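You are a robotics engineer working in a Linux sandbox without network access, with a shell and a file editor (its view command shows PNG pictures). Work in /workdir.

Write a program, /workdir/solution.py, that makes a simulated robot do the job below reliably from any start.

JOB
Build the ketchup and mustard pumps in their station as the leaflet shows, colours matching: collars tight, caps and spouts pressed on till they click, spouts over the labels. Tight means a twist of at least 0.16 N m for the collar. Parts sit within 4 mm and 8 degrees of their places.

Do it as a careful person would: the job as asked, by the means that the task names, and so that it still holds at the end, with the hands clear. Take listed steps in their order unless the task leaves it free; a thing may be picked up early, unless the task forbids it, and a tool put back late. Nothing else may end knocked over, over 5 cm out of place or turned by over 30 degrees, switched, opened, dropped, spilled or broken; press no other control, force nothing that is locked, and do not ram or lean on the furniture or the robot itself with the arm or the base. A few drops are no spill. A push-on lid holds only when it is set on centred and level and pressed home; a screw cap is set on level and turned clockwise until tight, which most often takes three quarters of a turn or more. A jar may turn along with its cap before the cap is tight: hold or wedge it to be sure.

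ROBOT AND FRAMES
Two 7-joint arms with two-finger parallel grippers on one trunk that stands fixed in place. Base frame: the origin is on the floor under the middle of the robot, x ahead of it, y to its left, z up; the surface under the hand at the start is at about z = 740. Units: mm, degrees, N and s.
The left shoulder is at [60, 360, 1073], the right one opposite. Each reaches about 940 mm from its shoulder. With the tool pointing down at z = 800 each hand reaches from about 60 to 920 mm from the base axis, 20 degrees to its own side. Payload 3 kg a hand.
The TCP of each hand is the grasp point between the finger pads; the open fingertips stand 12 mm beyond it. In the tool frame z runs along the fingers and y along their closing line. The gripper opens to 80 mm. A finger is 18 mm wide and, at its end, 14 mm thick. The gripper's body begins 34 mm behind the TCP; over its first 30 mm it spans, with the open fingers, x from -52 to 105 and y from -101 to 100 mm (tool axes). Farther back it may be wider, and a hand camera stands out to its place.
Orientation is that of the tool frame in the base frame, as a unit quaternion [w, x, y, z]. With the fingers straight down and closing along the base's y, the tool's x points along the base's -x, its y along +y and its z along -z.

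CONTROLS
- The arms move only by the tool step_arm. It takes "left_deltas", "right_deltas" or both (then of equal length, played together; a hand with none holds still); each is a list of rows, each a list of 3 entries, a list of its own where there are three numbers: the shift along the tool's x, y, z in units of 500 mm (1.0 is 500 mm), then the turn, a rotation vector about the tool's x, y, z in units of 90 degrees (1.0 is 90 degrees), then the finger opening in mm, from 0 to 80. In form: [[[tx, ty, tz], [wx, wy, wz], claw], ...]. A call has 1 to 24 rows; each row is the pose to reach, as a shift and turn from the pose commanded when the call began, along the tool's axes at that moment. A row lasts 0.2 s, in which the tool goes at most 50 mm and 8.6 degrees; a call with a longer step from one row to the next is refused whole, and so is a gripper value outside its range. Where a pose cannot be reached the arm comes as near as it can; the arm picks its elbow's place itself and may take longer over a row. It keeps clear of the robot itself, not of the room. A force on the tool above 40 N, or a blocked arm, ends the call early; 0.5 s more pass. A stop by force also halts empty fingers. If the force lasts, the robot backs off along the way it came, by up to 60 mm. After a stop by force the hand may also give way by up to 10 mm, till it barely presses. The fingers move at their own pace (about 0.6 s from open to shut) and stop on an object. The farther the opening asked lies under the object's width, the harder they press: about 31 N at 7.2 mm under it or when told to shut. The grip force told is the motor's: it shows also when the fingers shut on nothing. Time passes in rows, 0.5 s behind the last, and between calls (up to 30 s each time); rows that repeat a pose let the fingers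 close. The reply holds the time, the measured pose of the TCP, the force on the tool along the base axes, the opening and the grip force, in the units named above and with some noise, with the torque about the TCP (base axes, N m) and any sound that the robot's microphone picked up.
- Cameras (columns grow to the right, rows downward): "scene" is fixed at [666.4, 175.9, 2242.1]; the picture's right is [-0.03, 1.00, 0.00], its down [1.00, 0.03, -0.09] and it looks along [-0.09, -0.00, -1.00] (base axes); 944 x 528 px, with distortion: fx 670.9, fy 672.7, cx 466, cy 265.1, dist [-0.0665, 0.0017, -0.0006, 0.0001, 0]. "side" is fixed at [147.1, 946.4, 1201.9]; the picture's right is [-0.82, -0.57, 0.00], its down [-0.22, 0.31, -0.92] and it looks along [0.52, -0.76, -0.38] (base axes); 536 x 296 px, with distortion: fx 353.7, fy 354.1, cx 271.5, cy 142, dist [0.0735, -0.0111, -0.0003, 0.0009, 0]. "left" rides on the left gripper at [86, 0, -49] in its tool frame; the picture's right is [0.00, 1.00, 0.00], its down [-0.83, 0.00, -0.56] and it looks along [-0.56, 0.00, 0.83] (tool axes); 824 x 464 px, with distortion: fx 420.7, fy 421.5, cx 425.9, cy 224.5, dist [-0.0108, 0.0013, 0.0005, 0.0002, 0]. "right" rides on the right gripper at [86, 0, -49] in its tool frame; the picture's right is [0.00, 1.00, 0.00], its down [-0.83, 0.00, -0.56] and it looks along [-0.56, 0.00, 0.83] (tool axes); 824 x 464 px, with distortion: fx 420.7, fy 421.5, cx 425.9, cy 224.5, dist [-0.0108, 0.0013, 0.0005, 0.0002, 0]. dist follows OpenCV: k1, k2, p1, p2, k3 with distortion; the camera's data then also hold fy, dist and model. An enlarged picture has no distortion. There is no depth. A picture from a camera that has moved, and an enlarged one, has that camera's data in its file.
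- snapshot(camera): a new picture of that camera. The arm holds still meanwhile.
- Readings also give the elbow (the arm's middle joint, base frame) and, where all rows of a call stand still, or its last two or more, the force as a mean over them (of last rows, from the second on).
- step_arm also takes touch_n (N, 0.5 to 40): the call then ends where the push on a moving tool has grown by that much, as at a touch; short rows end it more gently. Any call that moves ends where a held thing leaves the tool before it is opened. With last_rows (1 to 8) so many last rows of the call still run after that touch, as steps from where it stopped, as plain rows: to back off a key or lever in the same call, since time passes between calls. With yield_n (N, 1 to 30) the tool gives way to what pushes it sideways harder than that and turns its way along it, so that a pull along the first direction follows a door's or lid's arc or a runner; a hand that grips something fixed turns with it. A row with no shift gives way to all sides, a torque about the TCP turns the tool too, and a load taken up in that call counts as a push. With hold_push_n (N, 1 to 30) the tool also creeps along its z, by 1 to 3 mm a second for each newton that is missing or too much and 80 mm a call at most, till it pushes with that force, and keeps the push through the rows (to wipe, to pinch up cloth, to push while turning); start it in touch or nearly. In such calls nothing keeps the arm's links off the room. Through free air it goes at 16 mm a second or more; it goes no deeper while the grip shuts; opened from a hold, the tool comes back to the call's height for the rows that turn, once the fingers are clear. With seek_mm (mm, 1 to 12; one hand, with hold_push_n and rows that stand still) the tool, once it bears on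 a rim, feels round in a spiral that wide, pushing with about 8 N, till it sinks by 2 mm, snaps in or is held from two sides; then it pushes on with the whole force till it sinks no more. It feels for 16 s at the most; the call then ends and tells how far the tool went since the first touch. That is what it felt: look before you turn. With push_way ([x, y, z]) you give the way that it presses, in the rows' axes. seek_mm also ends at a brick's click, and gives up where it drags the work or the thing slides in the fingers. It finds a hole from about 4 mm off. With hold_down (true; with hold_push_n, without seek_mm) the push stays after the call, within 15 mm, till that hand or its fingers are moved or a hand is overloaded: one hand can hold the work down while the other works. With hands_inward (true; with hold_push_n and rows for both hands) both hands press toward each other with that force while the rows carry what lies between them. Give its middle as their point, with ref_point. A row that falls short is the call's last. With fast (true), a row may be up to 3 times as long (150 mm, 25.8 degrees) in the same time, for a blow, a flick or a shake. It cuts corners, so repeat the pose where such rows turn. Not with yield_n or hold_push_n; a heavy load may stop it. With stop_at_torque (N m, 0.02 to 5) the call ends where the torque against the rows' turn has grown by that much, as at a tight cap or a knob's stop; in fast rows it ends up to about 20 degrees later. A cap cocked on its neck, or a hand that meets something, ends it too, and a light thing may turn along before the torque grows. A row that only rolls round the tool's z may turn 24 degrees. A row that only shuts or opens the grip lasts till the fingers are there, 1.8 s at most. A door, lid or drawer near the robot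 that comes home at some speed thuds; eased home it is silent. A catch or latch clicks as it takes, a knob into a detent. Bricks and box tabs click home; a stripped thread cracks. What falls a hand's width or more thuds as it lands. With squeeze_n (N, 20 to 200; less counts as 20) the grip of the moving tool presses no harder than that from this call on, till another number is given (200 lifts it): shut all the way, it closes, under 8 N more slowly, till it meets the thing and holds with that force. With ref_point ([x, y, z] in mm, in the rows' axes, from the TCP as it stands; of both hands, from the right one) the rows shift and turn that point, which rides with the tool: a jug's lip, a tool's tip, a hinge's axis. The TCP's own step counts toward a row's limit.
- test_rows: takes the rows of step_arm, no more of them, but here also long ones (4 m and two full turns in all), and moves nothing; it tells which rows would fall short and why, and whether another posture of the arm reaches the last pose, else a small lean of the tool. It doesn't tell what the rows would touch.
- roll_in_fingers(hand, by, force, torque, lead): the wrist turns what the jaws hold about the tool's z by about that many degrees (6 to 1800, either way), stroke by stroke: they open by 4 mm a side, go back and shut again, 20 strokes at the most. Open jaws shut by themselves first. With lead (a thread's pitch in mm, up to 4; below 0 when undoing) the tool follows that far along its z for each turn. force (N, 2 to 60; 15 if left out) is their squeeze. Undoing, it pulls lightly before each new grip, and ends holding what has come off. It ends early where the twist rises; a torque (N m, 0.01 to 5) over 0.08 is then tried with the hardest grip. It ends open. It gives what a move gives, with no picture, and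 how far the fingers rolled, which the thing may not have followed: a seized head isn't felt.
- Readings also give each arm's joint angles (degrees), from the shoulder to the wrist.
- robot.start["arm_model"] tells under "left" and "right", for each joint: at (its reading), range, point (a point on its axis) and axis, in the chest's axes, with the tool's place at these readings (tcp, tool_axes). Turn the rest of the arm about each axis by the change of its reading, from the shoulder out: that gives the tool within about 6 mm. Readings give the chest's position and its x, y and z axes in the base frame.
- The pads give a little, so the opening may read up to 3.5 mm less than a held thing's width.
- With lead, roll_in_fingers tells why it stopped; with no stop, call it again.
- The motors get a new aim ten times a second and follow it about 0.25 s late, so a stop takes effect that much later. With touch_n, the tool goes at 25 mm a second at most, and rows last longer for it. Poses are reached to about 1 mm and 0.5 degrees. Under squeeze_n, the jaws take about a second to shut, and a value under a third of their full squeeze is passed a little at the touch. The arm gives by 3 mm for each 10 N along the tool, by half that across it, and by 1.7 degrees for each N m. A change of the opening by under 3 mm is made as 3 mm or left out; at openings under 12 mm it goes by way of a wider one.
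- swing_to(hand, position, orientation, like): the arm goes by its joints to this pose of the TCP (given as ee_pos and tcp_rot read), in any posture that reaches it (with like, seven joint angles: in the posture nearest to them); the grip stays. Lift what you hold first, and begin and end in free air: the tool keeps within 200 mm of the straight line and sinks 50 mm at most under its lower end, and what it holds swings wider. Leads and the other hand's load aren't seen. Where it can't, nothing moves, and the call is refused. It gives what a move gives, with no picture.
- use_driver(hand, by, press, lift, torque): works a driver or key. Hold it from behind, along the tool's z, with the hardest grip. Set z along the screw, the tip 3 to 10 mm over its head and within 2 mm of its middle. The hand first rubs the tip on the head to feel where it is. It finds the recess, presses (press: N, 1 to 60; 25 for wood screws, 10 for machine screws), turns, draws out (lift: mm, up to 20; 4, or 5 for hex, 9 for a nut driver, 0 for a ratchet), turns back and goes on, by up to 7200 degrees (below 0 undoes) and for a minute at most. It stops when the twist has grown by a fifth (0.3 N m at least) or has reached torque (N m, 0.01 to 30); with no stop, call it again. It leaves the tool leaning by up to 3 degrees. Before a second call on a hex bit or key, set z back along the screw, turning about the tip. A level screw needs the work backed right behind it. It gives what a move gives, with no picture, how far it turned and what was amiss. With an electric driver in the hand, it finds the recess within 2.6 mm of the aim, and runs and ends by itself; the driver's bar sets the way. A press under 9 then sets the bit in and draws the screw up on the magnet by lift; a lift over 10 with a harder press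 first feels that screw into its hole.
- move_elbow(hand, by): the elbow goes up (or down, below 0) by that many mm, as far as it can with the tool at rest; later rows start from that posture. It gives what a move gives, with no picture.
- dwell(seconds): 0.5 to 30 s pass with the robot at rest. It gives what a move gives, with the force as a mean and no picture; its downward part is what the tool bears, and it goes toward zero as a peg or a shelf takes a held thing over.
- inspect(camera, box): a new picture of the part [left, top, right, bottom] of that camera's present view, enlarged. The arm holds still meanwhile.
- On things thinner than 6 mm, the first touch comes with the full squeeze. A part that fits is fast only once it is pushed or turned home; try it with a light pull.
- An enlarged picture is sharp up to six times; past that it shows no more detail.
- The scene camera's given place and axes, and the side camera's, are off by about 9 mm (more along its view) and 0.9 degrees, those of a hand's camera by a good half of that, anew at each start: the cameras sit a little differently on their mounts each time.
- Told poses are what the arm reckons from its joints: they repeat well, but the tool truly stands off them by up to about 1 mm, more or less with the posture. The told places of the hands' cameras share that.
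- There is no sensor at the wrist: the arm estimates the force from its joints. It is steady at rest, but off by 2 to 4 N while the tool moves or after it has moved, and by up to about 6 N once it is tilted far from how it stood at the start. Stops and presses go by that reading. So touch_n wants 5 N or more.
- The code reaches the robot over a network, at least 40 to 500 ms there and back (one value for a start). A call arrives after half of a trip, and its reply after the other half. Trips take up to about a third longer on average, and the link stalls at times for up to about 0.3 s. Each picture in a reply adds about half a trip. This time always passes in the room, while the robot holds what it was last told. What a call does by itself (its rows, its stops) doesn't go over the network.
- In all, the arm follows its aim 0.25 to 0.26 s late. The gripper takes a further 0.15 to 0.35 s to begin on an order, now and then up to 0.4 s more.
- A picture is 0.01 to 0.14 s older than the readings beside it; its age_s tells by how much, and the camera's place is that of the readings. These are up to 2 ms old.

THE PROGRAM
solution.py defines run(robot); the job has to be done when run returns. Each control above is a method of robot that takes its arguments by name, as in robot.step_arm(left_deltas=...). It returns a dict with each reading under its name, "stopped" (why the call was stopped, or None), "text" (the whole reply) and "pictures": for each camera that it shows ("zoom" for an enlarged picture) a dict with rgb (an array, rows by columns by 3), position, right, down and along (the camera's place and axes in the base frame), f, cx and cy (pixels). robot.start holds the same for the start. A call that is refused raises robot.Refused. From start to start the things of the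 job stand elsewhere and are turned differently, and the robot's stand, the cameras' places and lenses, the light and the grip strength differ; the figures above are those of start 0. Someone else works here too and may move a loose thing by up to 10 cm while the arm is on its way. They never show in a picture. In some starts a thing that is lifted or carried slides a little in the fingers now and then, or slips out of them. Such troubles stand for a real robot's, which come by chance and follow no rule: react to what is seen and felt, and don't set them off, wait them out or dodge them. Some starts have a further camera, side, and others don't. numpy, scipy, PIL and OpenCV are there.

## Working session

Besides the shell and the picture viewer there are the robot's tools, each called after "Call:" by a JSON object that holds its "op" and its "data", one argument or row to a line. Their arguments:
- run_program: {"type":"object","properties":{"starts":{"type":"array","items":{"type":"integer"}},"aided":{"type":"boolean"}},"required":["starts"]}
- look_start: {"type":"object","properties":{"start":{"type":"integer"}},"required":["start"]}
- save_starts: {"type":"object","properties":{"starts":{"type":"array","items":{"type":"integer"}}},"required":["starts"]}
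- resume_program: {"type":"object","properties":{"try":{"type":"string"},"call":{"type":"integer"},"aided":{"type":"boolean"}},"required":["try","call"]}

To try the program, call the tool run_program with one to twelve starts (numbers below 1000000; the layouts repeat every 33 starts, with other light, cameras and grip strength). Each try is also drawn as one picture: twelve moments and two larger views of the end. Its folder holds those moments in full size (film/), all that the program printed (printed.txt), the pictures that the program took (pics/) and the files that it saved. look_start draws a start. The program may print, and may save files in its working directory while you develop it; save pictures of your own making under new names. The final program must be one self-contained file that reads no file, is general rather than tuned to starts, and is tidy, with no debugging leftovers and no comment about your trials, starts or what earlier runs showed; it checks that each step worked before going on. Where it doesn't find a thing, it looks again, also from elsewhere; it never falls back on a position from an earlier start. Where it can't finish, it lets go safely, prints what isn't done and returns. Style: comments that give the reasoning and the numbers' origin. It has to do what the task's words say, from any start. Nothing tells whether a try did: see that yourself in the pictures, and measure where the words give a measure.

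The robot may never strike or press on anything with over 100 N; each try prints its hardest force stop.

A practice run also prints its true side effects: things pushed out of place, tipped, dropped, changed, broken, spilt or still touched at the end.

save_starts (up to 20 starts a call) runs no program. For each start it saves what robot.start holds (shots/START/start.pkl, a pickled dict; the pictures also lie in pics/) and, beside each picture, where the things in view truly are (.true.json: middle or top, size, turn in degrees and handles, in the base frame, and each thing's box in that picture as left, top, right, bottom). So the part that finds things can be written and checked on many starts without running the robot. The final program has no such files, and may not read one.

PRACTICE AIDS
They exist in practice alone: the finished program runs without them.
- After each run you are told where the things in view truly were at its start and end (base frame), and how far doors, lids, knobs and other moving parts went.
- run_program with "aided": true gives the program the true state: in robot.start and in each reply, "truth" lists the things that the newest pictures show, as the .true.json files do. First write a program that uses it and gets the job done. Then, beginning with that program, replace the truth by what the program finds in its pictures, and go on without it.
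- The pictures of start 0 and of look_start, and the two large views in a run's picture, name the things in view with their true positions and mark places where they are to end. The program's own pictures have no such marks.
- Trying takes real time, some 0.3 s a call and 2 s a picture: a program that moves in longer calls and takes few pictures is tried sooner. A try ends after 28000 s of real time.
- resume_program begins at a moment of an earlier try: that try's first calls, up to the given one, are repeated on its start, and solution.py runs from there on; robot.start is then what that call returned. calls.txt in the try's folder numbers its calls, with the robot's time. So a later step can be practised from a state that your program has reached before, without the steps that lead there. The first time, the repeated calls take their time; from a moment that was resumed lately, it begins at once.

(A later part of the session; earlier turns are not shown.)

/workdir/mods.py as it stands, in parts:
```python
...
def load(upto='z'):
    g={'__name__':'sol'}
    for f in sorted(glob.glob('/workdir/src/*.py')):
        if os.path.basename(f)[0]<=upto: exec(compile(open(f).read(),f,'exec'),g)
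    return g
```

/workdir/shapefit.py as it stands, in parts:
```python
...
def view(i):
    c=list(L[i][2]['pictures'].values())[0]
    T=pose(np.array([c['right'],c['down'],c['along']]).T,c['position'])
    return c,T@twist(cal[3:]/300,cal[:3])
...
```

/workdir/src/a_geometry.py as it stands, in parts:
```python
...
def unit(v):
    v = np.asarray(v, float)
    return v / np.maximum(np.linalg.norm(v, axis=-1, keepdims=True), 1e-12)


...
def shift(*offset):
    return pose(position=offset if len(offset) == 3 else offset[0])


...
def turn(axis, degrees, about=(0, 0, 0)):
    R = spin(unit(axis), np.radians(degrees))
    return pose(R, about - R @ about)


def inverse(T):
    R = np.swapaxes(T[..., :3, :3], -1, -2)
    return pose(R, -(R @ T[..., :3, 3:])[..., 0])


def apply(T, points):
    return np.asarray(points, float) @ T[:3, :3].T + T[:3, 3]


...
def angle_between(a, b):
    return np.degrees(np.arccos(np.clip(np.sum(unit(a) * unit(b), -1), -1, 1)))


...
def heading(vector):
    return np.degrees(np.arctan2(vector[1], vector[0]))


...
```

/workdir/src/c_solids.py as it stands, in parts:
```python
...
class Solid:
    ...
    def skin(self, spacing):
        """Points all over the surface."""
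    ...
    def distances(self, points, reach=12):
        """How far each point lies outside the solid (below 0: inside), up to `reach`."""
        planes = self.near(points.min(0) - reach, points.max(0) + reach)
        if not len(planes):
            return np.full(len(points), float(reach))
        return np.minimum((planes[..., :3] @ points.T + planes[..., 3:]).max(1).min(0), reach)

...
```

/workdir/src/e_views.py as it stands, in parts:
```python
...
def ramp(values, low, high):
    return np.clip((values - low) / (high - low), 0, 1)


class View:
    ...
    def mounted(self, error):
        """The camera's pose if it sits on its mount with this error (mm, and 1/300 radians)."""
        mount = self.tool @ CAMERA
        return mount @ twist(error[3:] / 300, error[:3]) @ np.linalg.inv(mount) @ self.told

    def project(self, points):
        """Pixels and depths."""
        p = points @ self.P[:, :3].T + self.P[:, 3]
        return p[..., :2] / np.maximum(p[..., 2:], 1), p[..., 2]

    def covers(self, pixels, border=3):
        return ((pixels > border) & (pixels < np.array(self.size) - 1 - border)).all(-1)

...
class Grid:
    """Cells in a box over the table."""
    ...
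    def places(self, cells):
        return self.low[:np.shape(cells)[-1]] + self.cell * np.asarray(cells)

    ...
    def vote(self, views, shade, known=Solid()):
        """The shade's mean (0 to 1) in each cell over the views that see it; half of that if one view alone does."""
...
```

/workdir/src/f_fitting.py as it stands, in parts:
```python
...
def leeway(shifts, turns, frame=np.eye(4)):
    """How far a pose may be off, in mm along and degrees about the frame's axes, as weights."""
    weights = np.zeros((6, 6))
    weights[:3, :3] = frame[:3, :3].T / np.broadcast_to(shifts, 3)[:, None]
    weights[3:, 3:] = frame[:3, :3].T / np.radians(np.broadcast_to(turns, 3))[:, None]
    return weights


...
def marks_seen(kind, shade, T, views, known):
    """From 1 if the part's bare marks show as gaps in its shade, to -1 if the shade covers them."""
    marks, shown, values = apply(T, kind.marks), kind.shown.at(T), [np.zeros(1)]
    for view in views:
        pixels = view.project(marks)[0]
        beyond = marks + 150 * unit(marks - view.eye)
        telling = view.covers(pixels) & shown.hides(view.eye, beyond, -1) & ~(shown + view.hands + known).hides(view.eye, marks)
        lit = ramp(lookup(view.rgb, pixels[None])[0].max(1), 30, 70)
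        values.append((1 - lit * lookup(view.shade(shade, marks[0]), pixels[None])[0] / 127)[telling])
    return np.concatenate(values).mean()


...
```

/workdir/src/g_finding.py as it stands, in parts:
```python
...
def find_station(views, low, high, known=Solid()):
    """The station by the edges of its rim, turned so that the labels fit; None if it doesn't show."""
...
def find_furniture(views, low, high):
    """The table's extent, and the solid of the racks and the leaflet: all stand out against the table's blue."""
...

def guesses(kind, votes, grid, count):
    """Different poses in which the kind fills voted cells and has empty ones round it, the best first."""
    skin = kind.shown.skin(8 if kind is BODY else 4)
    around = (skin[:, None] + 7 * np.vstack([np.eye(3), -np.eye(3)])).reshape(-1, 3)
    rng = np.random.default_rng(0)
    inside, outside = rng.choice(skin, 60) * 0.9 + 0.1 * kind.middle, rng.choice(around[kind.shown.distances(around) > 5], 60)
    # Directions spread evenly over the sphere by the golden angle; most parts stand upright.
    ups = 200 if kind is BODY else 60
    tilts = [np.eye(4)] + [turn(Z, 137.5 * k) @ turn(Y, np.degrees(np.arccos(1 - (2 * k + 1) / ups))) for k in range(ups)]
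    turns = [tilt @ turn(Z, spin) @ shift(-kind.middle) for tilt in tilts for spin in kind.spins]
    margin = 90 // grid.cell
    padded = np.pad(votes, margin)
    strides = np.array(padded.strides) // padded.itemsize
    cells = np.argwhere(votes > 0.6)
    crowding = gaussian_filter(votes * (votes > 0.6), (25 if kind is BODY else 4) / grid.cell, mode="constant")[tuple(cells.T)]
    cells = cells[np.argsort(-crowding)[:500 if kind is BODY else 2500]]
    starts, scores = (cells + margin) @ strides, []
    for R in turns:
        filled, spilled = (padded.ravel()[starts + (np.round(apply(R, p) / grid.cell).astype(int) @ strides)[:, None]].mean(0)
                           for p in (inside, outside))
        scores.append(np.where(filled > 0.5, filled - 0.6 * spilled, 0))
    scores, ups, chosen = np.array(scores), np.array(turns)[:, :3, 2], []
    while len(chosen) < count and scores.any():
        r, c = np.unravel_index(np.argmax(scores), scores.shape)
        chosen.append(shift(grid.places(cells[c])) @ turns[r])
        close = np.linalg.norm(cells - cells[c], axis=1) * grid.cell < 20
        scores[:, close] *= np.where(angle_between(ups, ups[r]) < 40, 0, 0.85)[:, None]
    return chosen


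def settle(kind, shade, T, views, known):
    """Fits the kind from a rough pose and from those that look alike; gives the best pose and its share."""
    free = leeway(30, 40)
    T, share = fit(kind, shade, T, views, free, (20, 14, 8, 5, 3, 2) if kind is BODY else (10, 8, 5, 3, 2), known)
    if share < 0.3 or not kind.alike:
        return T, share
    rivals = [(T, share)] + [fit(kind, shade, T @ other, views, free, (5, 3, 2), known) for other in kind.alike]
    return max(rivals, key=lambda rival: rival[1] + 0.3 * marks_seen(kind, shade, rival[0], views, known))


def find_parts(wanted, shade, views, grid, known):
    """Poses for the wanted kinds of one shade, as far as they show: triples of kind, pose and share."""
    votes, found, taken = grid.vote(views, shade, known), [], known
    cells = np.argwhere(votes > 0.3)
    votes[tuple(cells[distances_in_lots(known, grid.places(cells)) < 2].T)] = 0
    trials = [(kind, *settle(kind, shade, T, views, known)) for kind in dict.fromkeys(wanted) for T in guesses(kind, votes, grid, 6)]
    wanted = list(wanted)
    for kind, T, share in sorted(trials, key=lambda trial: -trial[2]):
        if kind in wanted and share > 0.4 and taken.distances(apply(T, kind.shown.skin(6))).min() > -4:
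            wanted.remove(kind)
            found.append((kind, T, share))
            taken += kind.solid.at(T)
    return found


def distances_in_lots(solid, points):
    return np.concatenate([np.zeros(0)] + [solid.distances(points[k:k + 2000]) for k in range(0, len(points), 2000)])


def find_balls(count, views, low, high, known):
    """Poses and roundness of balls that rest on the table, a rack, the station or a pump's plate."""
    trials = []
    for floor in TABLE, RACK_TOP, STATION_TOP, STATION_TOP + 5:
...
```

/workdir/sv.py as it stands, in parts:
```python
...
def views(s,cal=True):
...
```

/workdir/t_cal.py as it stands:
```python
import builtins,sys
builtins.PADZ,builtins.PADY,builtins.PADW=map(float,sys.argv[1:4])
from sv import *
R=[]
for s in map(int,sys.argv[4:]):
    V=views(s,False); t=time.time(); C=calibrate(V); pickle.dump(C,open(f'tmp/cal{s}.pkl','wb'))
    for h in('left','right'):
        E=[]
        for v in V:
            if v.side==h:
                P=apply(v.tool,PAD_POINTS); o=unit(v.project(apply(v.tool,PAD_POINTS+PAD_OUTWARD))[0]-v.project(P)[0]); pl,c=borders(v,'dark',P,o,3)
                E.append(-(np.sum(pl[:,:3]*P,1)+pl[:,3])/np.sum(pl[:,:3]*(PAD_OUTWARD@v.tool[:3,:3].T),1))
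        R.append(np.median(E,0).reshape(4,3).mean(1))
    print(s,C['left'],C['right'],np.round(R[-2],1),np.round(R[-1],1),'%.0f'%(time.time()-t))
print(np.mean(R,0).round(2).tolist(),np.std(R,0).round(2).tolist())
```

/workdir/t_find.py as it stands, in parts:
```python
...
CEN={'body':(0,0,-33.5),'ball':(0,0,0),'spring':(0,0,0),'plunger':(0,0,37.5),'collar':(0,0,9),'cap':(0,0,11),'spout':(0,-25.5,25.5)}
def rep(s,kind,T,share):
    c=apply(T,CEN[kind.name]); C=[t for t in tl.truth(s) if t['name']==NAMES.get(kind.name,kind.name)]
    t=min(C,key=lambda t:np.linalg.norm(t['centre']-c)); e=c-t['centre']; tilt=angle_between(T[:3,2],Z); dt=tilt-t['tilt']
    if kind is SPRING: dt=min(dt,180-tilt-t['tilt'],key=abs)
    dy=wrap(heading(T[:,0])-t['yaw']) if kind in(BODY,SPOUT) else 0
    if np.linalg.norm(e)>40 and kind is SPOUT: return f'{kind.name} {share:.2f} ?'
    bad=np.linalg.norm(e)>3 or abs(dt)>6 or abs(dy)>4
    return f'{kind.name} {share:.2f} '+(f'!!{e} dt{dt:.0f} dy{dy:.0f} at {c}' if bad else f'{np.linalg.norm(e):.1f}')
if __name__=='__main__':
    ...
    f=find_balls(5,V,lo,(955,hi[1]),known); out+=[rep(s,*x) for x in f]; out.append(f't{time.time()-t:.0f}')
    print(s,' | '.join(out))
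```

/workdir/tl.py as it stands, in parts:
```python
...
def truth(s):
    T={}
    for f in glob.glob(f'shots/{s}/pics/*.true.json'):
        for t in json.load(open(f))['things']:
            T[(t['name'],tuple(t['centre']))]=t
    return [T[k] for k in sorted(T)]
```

```bash
cd /workdir; python t_cal.py 9.95 49.3 1 0 1 2 3 4 5 6 7 8 9 10 | cut -c1-150
python - <<'E'
p='src/h_calibration.py'; s=open(p).read()
s=s.replace("PADZ","9.95").replace("PADY","49.3").replace(" * PADW",""); open(p,'w').write(s)
p='src/g_finding.py'; s=open(p).read()
a=s.index("def find_parts("); b=s.index("def distances_in_lots")
s=s[:a]+'''def find_parts(wanted, shade, views, grid, known):
    """Poses for the wanted kinds of one shade, as far as they show: triples of kind, pose and share.

    A small part fits into the cells of a larger one, so each round takes its finds out of the votes.
    """
    votes, wanted, found = grid.vote(views, shade, known), list(wanted), []
    for least in 0.7, 0.6, 0.4:
        cells = np.argwhere(votes > 0.3)
        votes[tuple(cells[distances_in_lots(known, grid.places(cells)) < 2].T)] = 0
        trials = [(kind, *settle(kind, shade, T, views, known)) for kind in dict.fromkeys(wanted)
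                  for T in guesses(kind, votes, grid, 3 if kind is BODY else 5)]
        for kind, T, share in sorted(trials, key=lambda trial: -trial[2]):
            cores = np.array([piece.mean((0, 1)) for piece in kind.solid.pieces])
            if kind in wanted and share > least * (0.7 if shade == "steel" else 1) and known.distances(apply(T, cores)).min() > 0 \\
                    and known.distances(apply(T, kind.shown.skin(6))).min() > -5:
                wanted.remove(kind)
                found.append((kind, T, share))
                known += kind.solid.at(T)
    return found


'''+s[b:]
open(p,'w').write(s)
p='src/f_fitting.py'; s=open(p).read()
s=s.replace("kind.shown.at(T), [np.zeros(1)]","kind.shown.at(T), []").replace("    return np.concatenate(values).mean()","    return np.concatenate(values).sum() / (sum(map(len, values)) + len(marks))")
open(p,'w').write(s)
E
sed -i 's/^import builtins,sys/import sys/; /^builtins/d; s/argv\[4:\]/argv[1:]/' t_cal.py
sed -i "s/dt=tilt-t\['tilt'\]/dt=(tilt-t['tilt'])*(kind is not BALL)/" t_find.py
cat > tf.sh <<'E'
python t_find.py $1 > tmp/o1 &  python t_find.py $2 > tmp/o2; wait; cat tmp/o1 tmp/o2 | sed 's/table.*station/st/; s/ dt-\?0 dy-\?0//g; s/ dy0//g; s/  */ /g'
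E
bash tf.sh "0 1 2 3 4 5" "6 7 8 9 10"
```

```text
0 [-4.1  0.1  0.5 -0.8  1.3 -1.6] [-3.9  4.2 -6.  -1.   2.1  1.1] [-0.5  0.2 -0.3 -0.1] [ 0.  -0.2  0.1  0. ] 4
1 [ 0.1 -4.7  7.3  1.7 -0.8  0.4] [-2.  -2.1  9.6  1.   1.4  2.4] [-0.6 -0.7 -0.8 -0.5] [0.1 0.3 0.2 0.4] 4
2 [-2.3  1.7 -1.5 -2.6  1.5  0.1] [ 1.6  1.6  6.2  1.3  0.8 -1.3] [-0.3 -0.1 -0.1 -0.5] [ 0.2 -0.1 -0.   0.7] 4
3 [-5.2  0.2  5.8 -1.3 -0.6 -0.4] [ 2.5  2.  10.7  0.1 -1.1  2.4] [ 0.   0.2  0.1 -0.2] [-0.1 -0.2 -0.  -0.3] 3
4 [ 1.2 -2.4 -7.6  2.3  1.8 -1.6] [-0.1  2.3 -7.5  2.9 -2.1 -0.5] [-0.5 -0.5 -0.2 -0.3] [-0.   0.2 -0.1  0.1] 4
5 [ 4.1 -6.4 -0.5  2.4  2.7 -0.3] [-2.7  4.3  5.1 -1.5  2.1 -1.4] [-0.1  0.4  0.2  0.1] [-0.5 -0.  -0.1  0.2] 4
6 [-0.6  3.2  5.4 -0.5 -0.5  0.7] [ 3.9 -3.7 -6.8  1.8 -1.4  0.5] [-0.1 -0.1 -0.1 -0. ] [ 0.2  0.1  0.1 -0. ] 4
7 [-3.6  0.3 -8.2  1.1  1.  -2.3] [ 1.4 -3.6 -6.3 -0.   2.3  2.1] [ 0.  -0.1  0.2 -0.1] [-0.1  0.  -0.1  0.2] 4
8 [ 4.8 -1.7 -2.3  0.5 -1.1 -1.4] [ 4.3 -6.2 -4.3  0.8 -0.3  0.2] [-0.2 -0.2  0.1 -0. ] [-0.1 -0.1  0.   0.3] 4
9 [ 5.9 -3.2  4.2 -1.4  1.5 -0.4] [ 3.6 -0.5  3.   1.5 -1.  -0.5] [-0.4 -0.2  0.1  0.7] [0.4 0.3 0.2 0.1] 4
10 [ 2.  -1.6 -2.5  0.8  1.8 -1.2] [ 1.5 -0.6 13.1 -0.7  1.9 -1.5] [ 0.1  0.1 -0.1 -0.6] [-0.1 -0.3  0.  -0.3] 4
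[-0.11, -0.05, -0.03, -0.02] [0.25, 0.27, 0.21, 0.34]
0 st [-0.4 0.9] 0.4 t2 | body 0.95 0.9 | MISSING yellow 1 | t5 | collar 0.94 1.0 | spout 0.86 1.0 | MISSING red 2 | cap 0.89 !![ 0. 0.8 -0.6] dt7 at [ 823. -100.2 750.4] | spout 0.88 ? | collar 0.94 0.3 | MISSING yellow 1 | t12 | spring 0.56 0.5 | spring 0.51 0.7 | t13 | ball 0.62 0.6 | ball 0.51 1.2 | ball 0.44 0.9 | ball 0.41 !![ -51. -139.4 0. ] at [ 440. -272.4 747. ] | ball 0.41 2.2 | t19
1 st [-0.3 -0.7] 0.4 t2 | body 0.78 2.0 | body 0.82 2.4 | t5 | plunger 0.93 0.8 | cap 0.87 1.3 | spout 0.86 0.8 | collar 0.77 2.3 | collar 0.80 !![ 1.8 -1.8 -1.8] dt3 at [ 679.8 -196.8 755.2] | cap 0.76 2.0 | plunger 0.81 2.7 | spout 0.69 ? | t12 | spring 0.65 1.8 | spring 0.56 !![ 0.2 -0.1 -4. ] dt2 at [482.2 -72.1 771. ] | t13 | ball 0.54 2.6 | ball 0.48 1.4 | ball 0.38 2.1 | ball 0.37 !![-44.2 537.4 0. ] at [498.8 709.4 747. ] | ball 0.35 2.6 | t19
2 st [-1.3 -0.9] -0.5 t2 | body 0.81 2.6 | body 0.94 2.4 | t5 | collar 0.96 2.8 | cap 0.89 0.6 | plunger 0.87 1.6 | spout 0.81 2.1 | cap 0.94 2.4 | collar 0.93 3.0 | spout 0.87 ? | plunger 0.86 1.1 | t10 | spring 0.67 2.9 | spring 0.51 !![-2.4 -1.2 -3.8] dt1 at [586.6 376.8 779.2] | t12 | ball 0.70 1.7 | ball 0.45 2.3 | ball 0.45 !![-28.6 -51.1 8. ] at [831.4 497.9 755. ] | ball 0.43 !![ 10.8 -288.8 8. ] at [ 823.8 -293.8 755. ] | ball 0.40 1.7 | t17
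3 st [ 0.3 -0.8] -0.2 t2 | body 0.87 2.0 | body 0.90 1.2 | t4 | cap 0.96 1.6 | collar 0.93 1.4 | spout 0.88 !![ 0.9 -0.6 -1.1] dt-3 dy53 at [707.9 528.4 752.9] | MISSING red 1 | collar 0.89 1.1 | cap 0.88 1.6 | spout 0.83 ? | MISSING yellow 1 | t10 | spring 0.49 1.2 | spring 0.42 2.4 | t13 | ball 0.50 0.9 | ball 0.44 1.5 | ball 0.43 1.1 | ball 0.41 0.5 | ball 0.34 !![ -5.1 555.1 0. ] at [521.9 757.1 747. ] | t18
4 st [ 0. -0.7] 0.1 t2 | body 0.77 1.4 | body 0.95 0.3 | t5 | collar 0.94 1.7 | spout 0.89 2.4 | plunger 0.78 2.7 | cap 0.72 !![ 0.4 -0.2 2.3] dt9 at [732.4 50.8 753.3] | collar 0.92 1.0 | cap 0.92 1.1 | spout 0.89 ? | MISSING yellow 1 | t11 | spring 0.62 !![ 0.4 -3. -2.1] dt1 at [791.4 437. 772.9] | spring 0.50 0.7 | t13 | ball 0.50 0.4 | ball 0.49 0.5 | ball 0.48 0.3 | ball 0.40 1.7 | ball 0.35 !![ -71.9 -205.7 8. ] at [ 675.1 -303.7 755. ] | t18
5 st [-0.8 0.1] -0.6 t2 | body 0.84 1.3 | body 0.83 1.7 | t5 | collar 0.93 2.6 | cap 0.91 1.5 | spout 0.83 1.9 | plunger 0.72 1.2 | collar 0.88 1.7 | spout 0.86 ? | cap 0.85 1.3 | plunger 0.81 1.5 | t10 | spring 0.58 1.0 | spring 0.54 2.3 | t12 | ball 0.51 !![82. 46. 8.] at [ 725. -462. 755.] | ball 0.46 0.4 | ball 0.46 !![148.2 28.4 0. ] at [ 719.2 -154.6 747. ] | ball 0.46 0.5 | ball 0.46 1.7 | t17
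6 st [-0.2 -0.2] -0.1 t2 | MISSING red 1 | body 0.82 2.1 | t6 | cap 0.98 1.2 | collar 0.92 2.6 | spout 0.83 !![-0.3 -1.2 -0.7] dt2 dy-6 at [525.7 549.8 759.3] | MISSING red 1 | cap 0.73 1.4 | spout 0.64 ? | MISSING yellow 2 | t13 | spring 0.61 0.9 | spring 0.53 0.8 | t15 | ball 0.48 2.9 | ball 0.43 2.9 | ball 0.41 2.4 | ball 0.41 !![ 216.9 -121.1 0. ] at [ 683.9 -343.1 747. ] | ball 0.40 !![104.5 -60.1 0. ] at [753.5 517.9 747. ] | t21
7 st [ 0.5 -0.7] -0.3 t2 | body 0.93 1.9 | body 0.71 1.7 | t5 | collar 0.96 !![ 1.2 -0.9 -2.6] dt3 at [546.2 291.1 754.4] | cap 0.84 1.0 | spout 0.78 1.3 | MISSING red 1 | collar 0.94 0.6 | cap 0.92 0.6 | plunger 0.90 0.5 | spout 0.76 ? | t11 | spring 0.52 2.0 | spring 0.45 1.0 | t13 | ball 0.61 0.4 | ball 0.57 !![ 375.9 -221.8 0. ] at [ 854.9 -441.8 747. ] | ball 0.57 0.8 | ball 0.53 1.9 | ball 0.52 0.7 | t19
8 st [-0. 0.2] 0.2 t2 | body 0.87 1.8 | body 0.96 1.0 | t5 | cap 0.94 0.3 | plunger 0.92 0.7 | collar 0.92 0.4 | spout 0.87 0.2 | cap 0.95 1.0 | collar 0.94 0.6 | spout 0.89 ? | MISSING yellow 1 | t11 | spring 0.71 2.7 | spring 0.69 1.6 | t12 | ball 0.58 1.2 | ball 0.52 1.1 | ball 0.48 0.6 | ball 0.41 !![-58.6 219. -8. ] at [550.4 179. 747. ] | ball 0.39 !![-52.1 178.2 0. ] at [699.9 588.2 755. ] | t18
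9 st [-0.3 -1.7] 0.5 t2 | MISSING red 1 | body 0.80 1.0 | t6 | collar 0.91 1.9 | spout 0.84 2.2 | cap 0.78 !![ 0.6 -1.5 -0.1] dt6 at [499.6 194.5 750.9] | MISSING red 1 | collar 0.94 1.3 | spout 0.88 ? | cap 0.86 1.5 | plunger 0.77 !![0.2 0. 4.3] dt1 at [506.2 -37. 781.3] | t12 | spring 0.61 1.1 | spring 0.45 1.9 | t13 | ball 0.51 1.7 | ball 0.45 1.4 | ball 0.45 1.5 | ball 0.43 0.8 | ball 0.37 !![223.3 116.1 0. ] at [782.3 208.1 747. ] | t20
10 st [-0.6 -0.3] 0.3 t2 | MISSING red 1 | body 0.92 1.0 | t5 | collar 0.94 0.7 | cap 0.92 1.2 | spout 0.89 1.6 | MISSING red 1 | collar 0.92 0.2 | cap 0.91 0.9 | spout 0.86 ? | plunger 0.88 1.9 | t10 | spring 0.71 1.4 | spring 0.56 1.5 | t12 | ball 0.48 0.3 | ball 0.46 1.7 | ball 0.44 2.5 | ball 0.43 1.8 | ball 0.40 !![-70.9 124.9 -8. ] at [ 487.1 -184.1 747. ] | t17
```

```bash
cd /workdir; cat > t1.py <<'E'
from t_find import *
s=10; V=views(s); lo,hi,F=find_furniture(V,(350,-850),(1250,900)); S=find_station(V,lo,hi)
known=F+STATION.at(S)+Solid(box((0,2000),(-2000,2000),(700,TABLE))); g=Grid((lo[0]-20,lo[1],742),(965,hi[1],880),4)
vo=g.vote(V,'red',known)
for T in guesses(BODY,vo,g,3):
    T1,sh=fit(BODY,'red',T,V,leeway(30,40),(20,14,8,5,3,2),known); print('seed',T[:3,3],T[:3,2],'->',T1[:3,3],T1[:3,2],sh)
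for o in [np.eye(4)]+BODY.alike:
    T2,sh=fit(BODY,'red',T1@o,V,leeway(30,40),(5,3,2),known); print(T2[:3,3],T2[:3,2],'%.0f %.2f %.2f'%(heading(T2[:,0]),sh,marks_seen(BODY,'red',T2,V,known)),known.distances(apply(T2,BODY.shown.skin(6))).min().round(1))
t=[t for t in tl.truth(s) if t['name']=='plunger']; print([x['centre'] for x in t])
for x in t:
    c=g.cells(np.array(x['centre'])); print(vo[c[0]-1:c[0]+2,c[1]-1:c[1]+2,:20].max((0,1)))
    for T in[shift(*x['centre'])@shift(0,0,-37.5)]: T2,sh=settle(PLUNGER,'red',T,V,known); print(T2[:3,3],sh)
for T in guesses(PLUNGER,vo,g,5): print('seed',T[:3,3],T[:3,2])
E
python t1.py
```

```text
seed [799.9 477.7 802.6] [ 0.9 -0.2  0.3] -> [802.  477.5 808.1] [0.9 0.1 0.3] 0.2094577756635188
seed [779.6 477.5 823. ] [ 0.8 -0.3  0.5] -> [778.5 469.8 825.7] [ 0.8 -0.2  0.6] 0.15505935209289942
seed [759.2 474.2 819.6] [0.6 0.1 0.8] -> [759.2 476.8 818.8] [0.5 0.  0.9] 0.48748884969187006
[760.3 476.7 820.7] [0.4 0.  0.9] 8 0.48 -0.57 -2.5
[760.1 477.4 811.4] [-0.5  0.  -0.9] 8 0.40 -0.06 -2.4
[766.1 475.7 834. ] [0.1 0.  1. ] 95 0.58 -0.29 -2.1
[760.7 477.4 811.9] [-0.4  0.  -0.9] 96 0.40 -0.15 -2.5
[759.2 476.8 818.8] [0.5 0.  0.9] -172 0.49 -0.54 -2.5
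[759.8 477.4 811. ] [-0.5  0.  -0.9] -172 0.40 -0.07 -2.5
[766.1 475.4 835.4] [0.1 0.  1. ] -85 0.54 0.38 -1.8
[765.8 475.8 829.7] [-0.1  0.  -1. ] -85 0.51 -0.15 -2.2
[[677.0, 537.0, 785.0], [733.0, -56.0, 777.0]]
[1. 1. 1. 1. 1. 1. 1. 1. 1. 1. 1. 1. 1. 1. 1. 1. 1. 1. 1. 1.]
[676.1 535.6 749.8] 0.795534471264355
[0. 0. 0. 0. 0. 0. 0. 0. 0. 0. 0. 0. 0. 0. 0. 0. 0. 0. 0. 0.]
[733.  -56.  739.5] 0.0
seed [791.5 427.  792.9] [ 0.3  0.8 -0.5]
seed [819.5 453.6 842.3] [-0.8 -0.4 -0.5]
seed [755.9 508.5 801.5] [1.  0.1 0.3]
seed [751.5 427.5 824.2] [ 0.6  0.4 -0.7]
seed [715.1 427.6 840.4] [ 0.9  0.2 -0.4]
```

```bash
cd /workdir; python - <<'E'
p='src/g_finding.py'; s=open(p).read()
a=s.index("def guesses("); b=s.index("def distances_in_lots")
s=s[:a]+'''def guesses(kind, votes, grid, count):
    """Different poses in which the kind fills voted cells and has empty ones round it: the best upright
    one, then the best of any turn."""
    skin, rng = kind.shown.skin(4), np.random.default_rng(0)
    # Where few views meet, the votes are fatter than the part; its outermost points tell the most.
    far = np.linalg.norm(skin - skin.mean(0), axis=1) ** 3
    skin = rng.choice(skin, 300, p=far / far.sum())
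    around = (skin[:, None] + 7 * np.vstack([np.eye(3), -np.eye(3)])).reshape(-1, 3)
    inside, outside = skin[:60] + 2 * unit(kind.middle - skin[:60]), rng.choice(around[kind.shown.distances(around) > 5], 60)
    # Directions spread evenly over the sphere by the golden angle; the body's plate is alike on both sides.
    ups = 300 if kind is BODY else 70
    tilts = [np.eye(4)] + [turn(Z, 137.5 * k) @ turn(Y, np.degrees(np.arccos(1 - (2 * k + 1) / ups))) for k in range(ups)]
    turns = [tilt @ turn(Z, spin) @ shift(-kind.middle) for tilt in tilts[:ups // 2 if kind is BODY else None] for spin in kind.spins]
    margin = 90 // grid.cell
    padded = np.pad(np.maximum(2 * votes - 1, 0), margin)
    strides = np.array(padded.strides) // padded.itemsize
    cells = np.argwhere(votes > 0.6)
    crowding = gaussian_filter(votes * (votes > 0.6), (25 if kind is BODY else 3) / grid.cell, mode="constant")[tuple(cells.T)]
    cells = cells[np.argsort(-crowding)[:4000:3 if kind is BODY else 2]]
    starts, scores = (cells + margin) @ strides, []
    for R in turns:
        filled, spilled = (padded.ravel()[starts + (np.round(apply(R, p) / grid.cell).astype(int) @ strides)[:, None]].mean(0)
                           for p in (inside, outside))
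        scores.append(np.where(filled > 0.35, filled - 0.35 * spilled, 0))
    scores, ups, chosen = np.array(scores), np.array(turns)[:, :3, 2], []
    while len(chosen) < count and scores.any():
        among = scores if chosen else scores[:len(kind.spins)]
        r, c = np.unravel_index(np.argmax(among), among.shape)
        chosen.append(shift(grid.places(cells[c])) @ turns[r])
        close = np.linalg.norm(cells - cells[c], axis=1) * grid.cell < 20
        scores[:, close] *= np.where(angle_between(ups, ups[r]) < 25, 0, 0.85)[:, None]
    return chosen


def right_way_round(kind, shade, T, views, known):
    """Of the poses that have nearly this outline, the one whose marks show best; and its share."""
    rivals = [fit(kind, shade, T @ other, views, leeway(30, 40), (6, 4, 3, 2), known) for other in (np.eye(4), *kind.alike)]
    return max(rivals, key=lambda rival: rival[1] + 0.4 * marks_seen(kind, shade, rival[0], views, known) * bool(kind.alike)
               - (not has_room(kind, rival[0], known)))


def has_room(kind, T, known):
    """Whether the pose leaves all else in peace, within the errors of a far view."""
    cores = np.array([piece.mean((0, 1)) for piece in kind.solid.pieces])
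    return known.distances(apply(T, cores)).min() > -1 and known.distances(apply(T, kind.solid.skin(8))).min() > -6


def find_parts(wanted, shade, views, grid, known):
    """Poses for the wanted kinds of one shade, as far as they show: triples of kind, pose and share.

    A small part fits into the cells of a larger one, so each round takes its finds out of the votes.
    """
    votes, wanted, found = grid.vote(views, shade, known), list(wanted), []
    for least in (0.5, 0.42, 0.35) if shade == "steel" else (0.72, 0.62, 0.5):
        cells = np.argwhere(votes > 0.3)
        votes[tuple(cells[distances_in_lots(known, grid.places(cells)) < 2].T)] = 0
        trials = [(kind, *fit(kind, shade, T, views, leeway(30, 40), (20, 20, 14, 8, 5, 3) if kind is BODY else (10, 8, 5, 3), known))
                  for kind in dict.fromkeys(wanted) for T in guesses(kind, votes, grid, 5)]
        for kind, T, share in sorted(trials, key=lambda trial: -trial[2]):
            if kind in wanted and share > least - 0.1 and known.distances(apply(T, [kind.middle]))[0] > 0:
                T, share = right_way_round(kind, shade, T, views, known)
                if share > least and has_room(kind, T, known):
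                    wanted.remove(kind)
                    found.append((kind, T, share))
                    known += kind.solid.at(T)
    return found


'''+s[b:]
open(p,'w').write(s)
p='t_find.py'; s=open(p).read()
s=s.replace("if np.linalg.norm(e)>40 and kind is SPOUT: return f'{kind.name} {share:.2f} ?'","if np.linalg.norm(e)>40 and kind is SPOUT: return f'?{share:.2f}'")
s=s.replace("bad=np.linalg.norm(e)>3 or abs(dt)>6 or abs(dy)>4","bad=np.linalg.norm(e)>4 or abs(dt)>9 or abs(dy)>7")
s=s.replace("return f'{kind.name} {share:.2f} '+(f'!!{e} dt{dt:.0f} dy{dy:.0f} at {c}' if bad else f'{np.linalg.norm(e):.1f}')","return f'{kind.name} {share:.2f} !!{np.linalg.norm(e):.0f} dt{dt:.0f} dy{dy:.0f} at {c.round()}' if bad else f'{kind.name[:2]}{share*100:.0f}'")
s=s.replace("' | '.join(out)","' '.join(out[1:])")
open(p,'w').write(s)
E
bash tf.sh "0 1 2 3 4 5" "6 7 8 9 10"
```

```text
0 bo95 bo93 t5 co92 ca86 MISSING red 2 ca93 co93 pl90 MISSING yellow 1 t13 sp51 sp56 t15 ba62 ba51 ba44 ball 0.41 !!148 at [ 440. -272. 747.] ba41 t20
1 bo78 bo82 t5 ca87 sp86 co76 MISSING red 1 pl82 ca77 co80 MISSING yellow 1 t13 sp65 sp56 t14 ba54 ba48 ball 0.41 !!140 at [ 563. -408. 747.] ba38 ball 0.37 !!539 at [499. 709. 747.] t20
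2 bo80 bo94 t5 co97 ca88 sp81 pl87 ca94 co93 ?0.87 pl91 t10 sp64 spring 0.52 !!4 dt1 at [587. 377. 780.] t12 ba70 ba45 ball 0.45 !!59 at [831. 498. 755.] ball 0.43 !!289 at [ 824. -294. 755.] ba40 t17
3 bo87 bo90 t5 ca96 co94 MISSING red 2 co88 ?0.83 pl82 ca89 t12 sp51 sp42 t15 ba50 ba44 ba43 ba41 ball 0.38 !!313 at [722. 492. 755.] t21
4 bo77 bo97 t6 co93 sp89 pl78 ca72 ca91 co90 MISSING yellow 2 t15 sp62 sp50 t17 ba50 ba49 ba48 ball 0.47 !!377 at [ 478. -362. 747.] ba40 t23
5 bo84 bo82 t6 co94 ca91 MISSING red 2 co85 ca83 MISSING yellow 2 t15 sp57 sp54 t17 ball 0.51 !!94 at [ 725. -462. 755.] ball 0.51 !!156 at [ 707. -106. 747.] ba46 ba46 ba46 t22
6 bo96 bo82 t5 co93 pl87 MISSING red 2 ca72 MISSING yellow 3 t15 sp61 sp52 t16 ball 0.51 !!160 at [498. 526. 755.] ball 0.49 !!283 at [ 730. -326. 747.] ba48 ba43 ball 0.42 !!88 at [562. 570. 755.] t22
7 bo93 bo71 t8 co96 ca84 MISSING red 2 co94 ca92 pl85 ?0.76 t15 sp51 sp43 t17 ba61 ball 0.57 !!436 at [ 855. -442. 747.] ba57 ba53 ba52 t22
8 bo87 bo96 t5 co94 ca93 sp87 pl89 ca95 co93 MISSING yellow 2 t12 sp69 sp68 t14 ba58 ba52 ball 0.51 !!114 at [512. 19. 747.] ba48 ball 0.41 !!227 at [550. 179. 747.] t19
9 bo96 bo75 t5 co92 ca77 MISSING red 2 co93 ?0.88 ca82 MISSING yellow 1 t13 sp56 sp46 t15 ball 0.56 !!296 at [809. 250. 747.] ba51 ball 0.46 !!473 at [ 931. -346. 747.] ba45 ba45 t21
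10 bo94 bo91 t7 co95 ca91 MISSING red 2 ca91 co91 pl88 MISSING yellow 1 t17 sp72 sp58 t19 ball 0.58 !!267 at [593. 526. 755.] ba48 ba46 ba44 ball 0.44 !!277 at [ 819. -218. 755.] t25
```

```bash
cd /workdir; python - <<'E'
p='src/g_finding.py'; s=open(p).read()
a=s.index("    skin, rng = kind.shown.skin(4)"); b=s.index("    scores, ups, chosen =")
s=s[:a]+'''    # The votes are compared with the part's own cells, both blurred so that a rough turn will do.
    own = Grid(kind.shown.low.min(0) - 12, kind.shown.high.max(0) + 12, grid.cell)
    places = own.places(np.argwhere(np.ones(own.shape)))
    ideal = gaussian_filter(ramp(-kind.shown.distances(places), -2, 2).reshape(own.shape), 1.2).ravel()
    chance = np.minimum(ideal, 0.3) * (np.linalg.norm(places - kind.middle, axis=1) ** 3 if kind is BODY else 1)
    sample = np.random.default_rng(0).choice(len(places), 100, replace=False, p=chance / chance.sum())
    places, ideal = places[sample], ideal[sample, None].astype(np.float32)
    margin = 100 // grid.cell
    blurred = np.pad(gaussian_filter(ramp(votes, 0.55, 0.85), 1.2), margin)
    strides = np.array(blurred.strides) // blurred.itemsize
    cells = np.argwhere(votes > 0.65)
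    crowding = gaussian_filter(votes * (votes > 0.65), (25 if kind is BODY else 3) / grid.cell, mode="constant")[tuple(cells.T)]
    cells = cells[np.argsort(-crowding)[:4000:4 if kind is BODY else 3]]
    # Directions spread evenly over the sphere by the golden angle; the body's plate is alike on both sides.
    ups = 300 if kind is BODY else 100
    tilts = [np.eye(4)] + [turn(Z, 137.5 * k) @ turn(Y, np.degrees(np.arccos(1 - (2 * k + 1) / ups))) for k in range(ups)]
    turns = [tilt @ turn(Z, spin) @ shift(-kind.middle) for tilt in tilts[:ups // 2 if kind is BODY else None] for spin in kind.spins]
    starts, scores = (cells + margin) @ strides, []
    for R in turns:
        excess = blurred.ravel()[starts + (np.round(apply(R, places) / grid.cell).astype(int) @ strides)[:, None]] - ideal
        # Where few views meet, the votes are fatter than the part; too little weighs more than too much.
        scores.append(np.exp(-np.mean(np.maximum(0.3 * excess, -excess) ** 2, 0) / np.mean(ideal ** 2)))
'''+s[b:]
s=s.replace("np.where(angle_between(ups, ups[r]) < 25, 0, 0.85)","np.where(angle_between(ups, ups[r]) < 25, 0, 0.95)")
open(p,'w').write(s)
E
bash tf.sh "0 1 2 3 4 5" "6 7 8 9 10"
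```

```text
0 bo95 bo93 t6 co93 ca87 sp86 plunger 0.80 !!5 at [558. 293. 781.] ca93 pl90 ?0.88 co94 t13 sp55 sp55 t15 ba62 ba51 ba44 ball 0.42 !!126 at [561. 98. 747.] ball 0.41 !!148 at [ 440. -272. 747.] t22
1 bo78 bo82 t6 ca87 sp86 pl84 co75 co80 pl81 ca77 ?0.69 t14 sp64 sp57 t16 ba54 ba48 ba38 ball 0.37 !!539 at [499. 709. 747.] ba35 t22
2 bo81 bo94 t6 co97 ca88 pl82 sp81 ca94 co93 ?0.87 pl87 t12 sp65 spring 0.52 !!5 dt1 at [587. 377. 779.] t14 ba70 ba45 ball 0.45 !!59 at [831. 498. 755.] ball 0.43 !!289 at [ 824. -294. 755.] ba40 t19
3 bo87 bo90 t6 co93 spout 0.88 !!2 dt-3 dy54 at [708. 528. 753.] plunger 0.72 !!5 at [769. 160. 781.] cap 0.76 !!1 dt71 at [594. 389. 758.] co89 ca89 pl82 MISSING yellow 1 t14 sp49 sp42 t17 ba50 ba44 ba43 ba41 ball 0.34 !!555 at [522. 757. 747.] t23
4 bo77 bo97 t6 co94 sp89 pl78 ca71 ca91 pl80 MISSING yellow 2 t15 spring 0.62 !!4 dt1 at [791. 437. 772.] sp50 t17 ba50 ba49 ba48 ball 0.47 !!377 at [ 478. -362. 747.] ba40 t22
5 bo84 bo82 t5 co93 pl72 cap 0.73 !!1 dt14 at [613. 411. 755.] MISSING red 1 co89 ?0.86 ca83 pl82 t13 sp57 sp54 t15 ball 0.51 !!94 at [ 725. -462. 755.] ba46 ball 0.46 !!151 at [ 719. -155. 747.] ba46 ba46 t20
6 bo96 bo82 t7 ca98 co93 pl87 sp84 pl65 ?0.64 ca73 collar 0.62 !!5 dt3 at [ 506. -290. 744.] t17 sp60 sp53 t19 ba48 ba43 ba41 ball 0.41 !!248 at [ 684. -343. 747.] ball 0.33 !!325 at [439. 309. 747.] t25
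7 bo93 bo71 t9 co96 ca84 sp78 pl75 co94 pl85 ?0.76 ca91 t15 sp54 sp46 t18 ba61 ball 0.57 !!436 at [ 855. -442. 747.] ba57 ba53 ba52 t24
8 bo87 bo96 t6 ca93 co91 sp87 pl92 co93 ca94 ?0.88 pl81 t12 sp69 sp68 t14 ba58 ba52 ba48 ball 0.41 !!227 at [550. 179. 747.] ball 0.39 !!186 at [700. 588. 755.] t20
9 bo96 bo75 t6 co92 sp84 ca77 plunger 0.72 !!4 at [547. 584. 781.] co93 ?0.88 pl80 ca85 t12 sp61 spring 0.50 !!317 dt74 at [986. 569. 838.] t15 ba51 ball 0.46 !!473 at [ 931. -346. 747.] ba45 ba45 ba43 t21
10 bo94 bo91 t6 co96 ca91 pl85 MISSING red 1 ca91 co93 pl87 MISSING yellow 1 t15 sp71 sp58 t17 ball 0.58 !!267 at [593. 526. 755.] ba48 ba46 ba44 ba43 t23
```

```bash
cd /workdir; python - <<'E'
p='src/g_finding.py'; s=open(p).read()
s=s.replace("chance = np.minimum(ideal, 0.3) * (np.linalg.norm(places - kind.middle, axis=1) ** 3 if kind is BODY else 1)","chance = ideal * np.linalg.norm(places - kind.middle, axis=1) ** (3 if kind is BODY else 1.5)")
a=s.index("    scores, ups, chosen ="); b=s.index("def right_way_round")
s=s[:a]+'''    scores, chosen = np.array(scores), []
    tips = np.array([apply(R, [kind.middle + 30 * Z, kind.shown.pieces[-1].mean((0, 1))]) for R in turns])
    while len(chosen) < count and scores.any():
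        among = scores if chosen else scores[:len(kind.spins)]
        r, c = np.unravel_index(np.argmax(among), among.shape)
        chosen.append(shift(grid.places(cells[c])) @ turns[r])
        close = np.linalg.norm(cells - cells[c], axis=1) * grid.cell < 20
        scores[:, close] *= np.where(np.linalg.norm(tips - tips[r], axis=2).max(1) < 15, 0, 0.95)[:, None]
    return chosen


'''+s[b:]
s=s.replace('''        for kind, T, share in sorted(trials, key=lambda trial: -trial[2]):
''','''        # Most parts stand upright, and a squat one may have been fitted on its side.
        trials += [(kind, *fit(kind, shade, shift(apply(T, kind.middle) - kind.middle), views, leeway(30, 10), (6, 4, 3), known))
                   for kind, T, share in trials if kind in (COLLAR, CAP) and share > 0.5 and T[2, 2] < 0.98]
        for kind, T, share in sorted(trials, key=lambda trial: -trial[2]):
''')
s=s.replace("(0.72, 0.62, 0.5)","(0.78, 0.65, 0.5)")
open(p,'w').write(s)
E
bash tf.sh "0 1 2 3 4 5" "6 7 8 9 10" | sed 's/ba[0-9]* //g; s/ball 0[^]]*\] //g'
```

```text
0 bo95 bo93 t6 co92 ca83 sp86 plunger 0.81 !!4 at [558. 293. 781.] co94 ca93 pl90 ?0.88 t12 sp57 sp53 t14 t20
1 bo78 bo82 t9 ca87 sp86 pl84 co76 co80 pl81 ?0.69 ca76 t17 sp64 sp56 t19 t25
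2 bo81 bo94 t6 co97 ca88 pl82 sp81 co93 ca94 pl87 ?0.87 t12 sp65 spring 0.52 !!5 dt1 at [587. 377. 779.] t14 t21
3 bo87 bo90 t6 ca96 co93 spout 0.88 !!2 dt-3 dy54 at [708. 528. 753.] plunger 0.72 !!5 at [769. 161. 782.] co89 ?0.83 pl82 ca89 t13 sp49 sp43 t15 t21
4 bo77 bo97 t9 co94 sp89 pl78 cap 0.72 !!2 dt9 at [732. 51. 753.] ca91 ?0.89 pl80 co90 t16 sp61 sp50 t18 t24
5 bo84 bo82 t6 co93 sp83 ca91 pl72 co89 ?0.86 ca81 pl82 t12 sp57 sp54 t14 t19
6 bo96 bo82 t7 ca98 co93 pl87 sp84 pl65 ?0.64 MISSING yellow 2 t16 sp60 sp53 t18 t25
7 bo93 bo71 t8 co96 ca84 sp78 pl75 co94 ca91 pl85 ?0.76 t15 sp48 sp42 t18 t24
8 bo87 bo96 t5 ca92 co91 sp87 pl88 ca95 co93 ?0.88 pl81 t12 sp69 sp68 t14 t19
9 bo96 bo75 t9 co92 sp84 ca77 plunger 0.69 !!4 at [547. 584. 781.] co94 ?0.88 ca86 pl78 t16 sp61 spring 0.50 !!317 dt74 at [986. 569. 838.] t18 t24
10 bo94 bo91 t5 co94 ca91 sp89 pl85 ca91 pl88 ?0.86 co91 t12 sp71 sp58 t14 t20
```

```bash
cd /workdir; cat > t1.py <<'E'
from t_find import *
for s in (6,1):
  V=views(s); print('start',s)
  for t in tl.truth(s):
    if t['name'] in('collar','plunger cap') and t['tilt']<2:
        kind=COLLAR if t['name']=='collar' else CAP; T=shift(np.array(t['centre'])-CEN[kind.name]); out=[]
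        for k,v in enumerate(V):
            if not v.covers(v.project(T[:3,3])[0],25): continue
            for sh in COLOURS:
                T2,share=fit(kind,sh,T,[v],leeway((10,10,0.01),0.01),(8,5,3,2))
                if share>0.55: out.append(f'{k}:{(T2-T)[:2,3]}')
        print(t['centre'],' '.join(out))
E
python t1.py
```

```text
start 6
[505.0, -289.0, 749.0] 12:[2.6 3.2] 13:[ 0.4 -0.1] 14:[ 0.5 -0.8] 19:[ 2.7 -4. ] 22:[ 4.2 -0.6] 23:[3.7 0. ]
[816.0, 305.0, 749.0] 0:[-0.2  0.2] 1:[ 0.6 -1.2] 3:[ 0.3 -0. ] 7:[-0.9 -1.5] 8:[-0.9 -1.5] 9:[-0.8 -0.5] 17:[ 0.2 -0.2]
[564.0, 340.0, 759.0] 0:[-0.1 -0.9] 1:[-0.4 -0.9] 2:[-0.6 -1.2] 7:[-0.5 -1.8] 10:[-0.8 -1.2] 11:[-0.6 -0.7]
[810.0, 9.0, 751.0] 5:[-0.6 -1.4] 6:[-0.6 -1. ] 9:[-1.6 -1.9] 13:[-1.7  0.3] 14:[-0.1  0.6] 18:[-0.6 -1.8] 19:[-0.5 -6.2] 21:[2.3 1.6]
start 1
[574.0, 44.0, 749.0] 2:[-0.1 -1.2] 7:[-0.4 -1.8] 10:[-0.7 -0.9] 14:[-0.3 -1.1] 19:[ 1.6 -4.4] 22:[ 2.6 -1. ]
[678.0, -195.0, 757.0] 2:[ 0.2 -1.1] 12:[1.4 0.2] 13:[-0.6 -0.6] 14:[ 0.1 -1.3] 19:[ 1.6 -3.8] 21:[ 3.1 -1.9] 22:[ 3.4 -1.6] 23:[ 2.9 -0.1]
[479.0, -119.0, 751.0] 10:[-0.3 -0.2] 12:[ 1.3 -0.2] 14:[ 0.4 -1. ] 19:[ 1.5 -3.6] 22:[ 2.1 -1.2] 23:[ 2.5 -0.3]
```

```bash
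cd /workdir; cat > t1.py <<'E'
from t_find import *
for s in (6,1,2,3):
  V=views(s); C=pickle.load(open(f'tmp/cal{s}.pkl','rb')); obs=[]
  M=np.array([(inverse(v.tool)@v.told)[:3,3] for v in V]); print('start',s,'mount spread',M.std(0).round(2).tolist(),V[0].K[[0,1,0,1],[0,1,2,2]],V[12].K[[0,1,0,1],[0,1,2,2]])
  for t in tl.truth(s):
    kind={'collar':COLLAR,'plunger cap':CAP,'plunger':PLUNGER}.get(t['name'])
    if kind and t['tilt']<2:
        T=shift(np.array(t['centre'])-CEN[kind.name])
        for k,v in enumerate(V):
            if not v.covers(v.project(T[:3,3])[0],25): continue
            for sh in COLOURS:
                T2,share=fit(kind,sh,T,[v],leeway((10,10,0.01),0.01),(8,5,3,2))
                if share>0.6: obs.append((k,np.array(t['centre']),v.project(apply(T2,CEN[kind.name]))[0]))
  for h in('left','right'):
    O=[o for o in obs if V[o[0]].side==h]
    def res(x):
        r=[]
        for k,c,p in O:
            v=V[k]; v.put(shift(x[6:9])@v.mounted(x[:6])); q,d=v.project(c); r.append((q-p)*d/420)
        return np.r_[np.ravel(r),0.1*(x[:6]-C[h]),0.2*x[6:]]
    x0=np.r_[C[h],0,0,0]; r=least_squares(res,x0,loss='soft_l1')
    print(' ',h,len(O),'rms %.2f -> %.2f'%(res(x0)[:-9].std(),r.fun[:-9].std()),'change',r.x-x0)
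E
python t1.py
```

```text
start 6 mount spread [0.4, 0.54, 0.25] [420.7 421.5 425.9 224.5] [420.7 421.5 425.9 224.5]
  left 20 rms 1.14 -> 0.64 change [ 0.4 -1.4 -0.3 -1.1 -0.2  0.1  0.9  1.  -1.4]
  right 17 rms 1.48 -> 0.67 change [ 1.7 -1.4  1.2 -2.4 -1.1  0.5 -1.9 -0.1 -0.8]
start 1 mount spread [0.61, 0.55, 0.35] [420.7 421.5 425.9 224.5] [420.7 421.5 425.9 224.5]
  left 11 rms 1.59 -> 0.84 change [ 0.3 -2.5 -0.9 -2.4 -0.1 -0.3  0.7  0.1 -3.9]
  right 16 rms 1.59 -> 0.45 change [-0.3 -0.1  0.6 -1.1  0.1  0.2 -1.3  1.4 -0.9]
start 2 mount spread [0.76, 0.57, 0.29] [420.7 421.5 425.9 224.5] [420.7 421.5 425.9 224.5]
  left 27 rms 1.15 -> 0.86 change [ 0.6 -0.9 -0.5 -0.3 -0.2 -0.4  0.5  0.6  0.4]
  right 14 rms 1.29 -> 0.66 change [ 0.7  1.4 -0.1  0.6 -0.7  0.3 -0.7  1.1  0.1]
start 3 mount spread [0.5, 0.71, 0.53] [420.7 421.5 425.9 224.5] [420.7 421.5 425.9 224.5]
  left 23 rms 1.49 -> 0.79 change [ 2.  -0.2  0.2 -0.  -1.2 -0.1 -0.1  1.6 -0.8]
  right 11 rms 1.46 -> 0.84 change [-0.7  0.9 -0.1  0.5  1.  -0.7  2.1 -0.1 -1.5]
```

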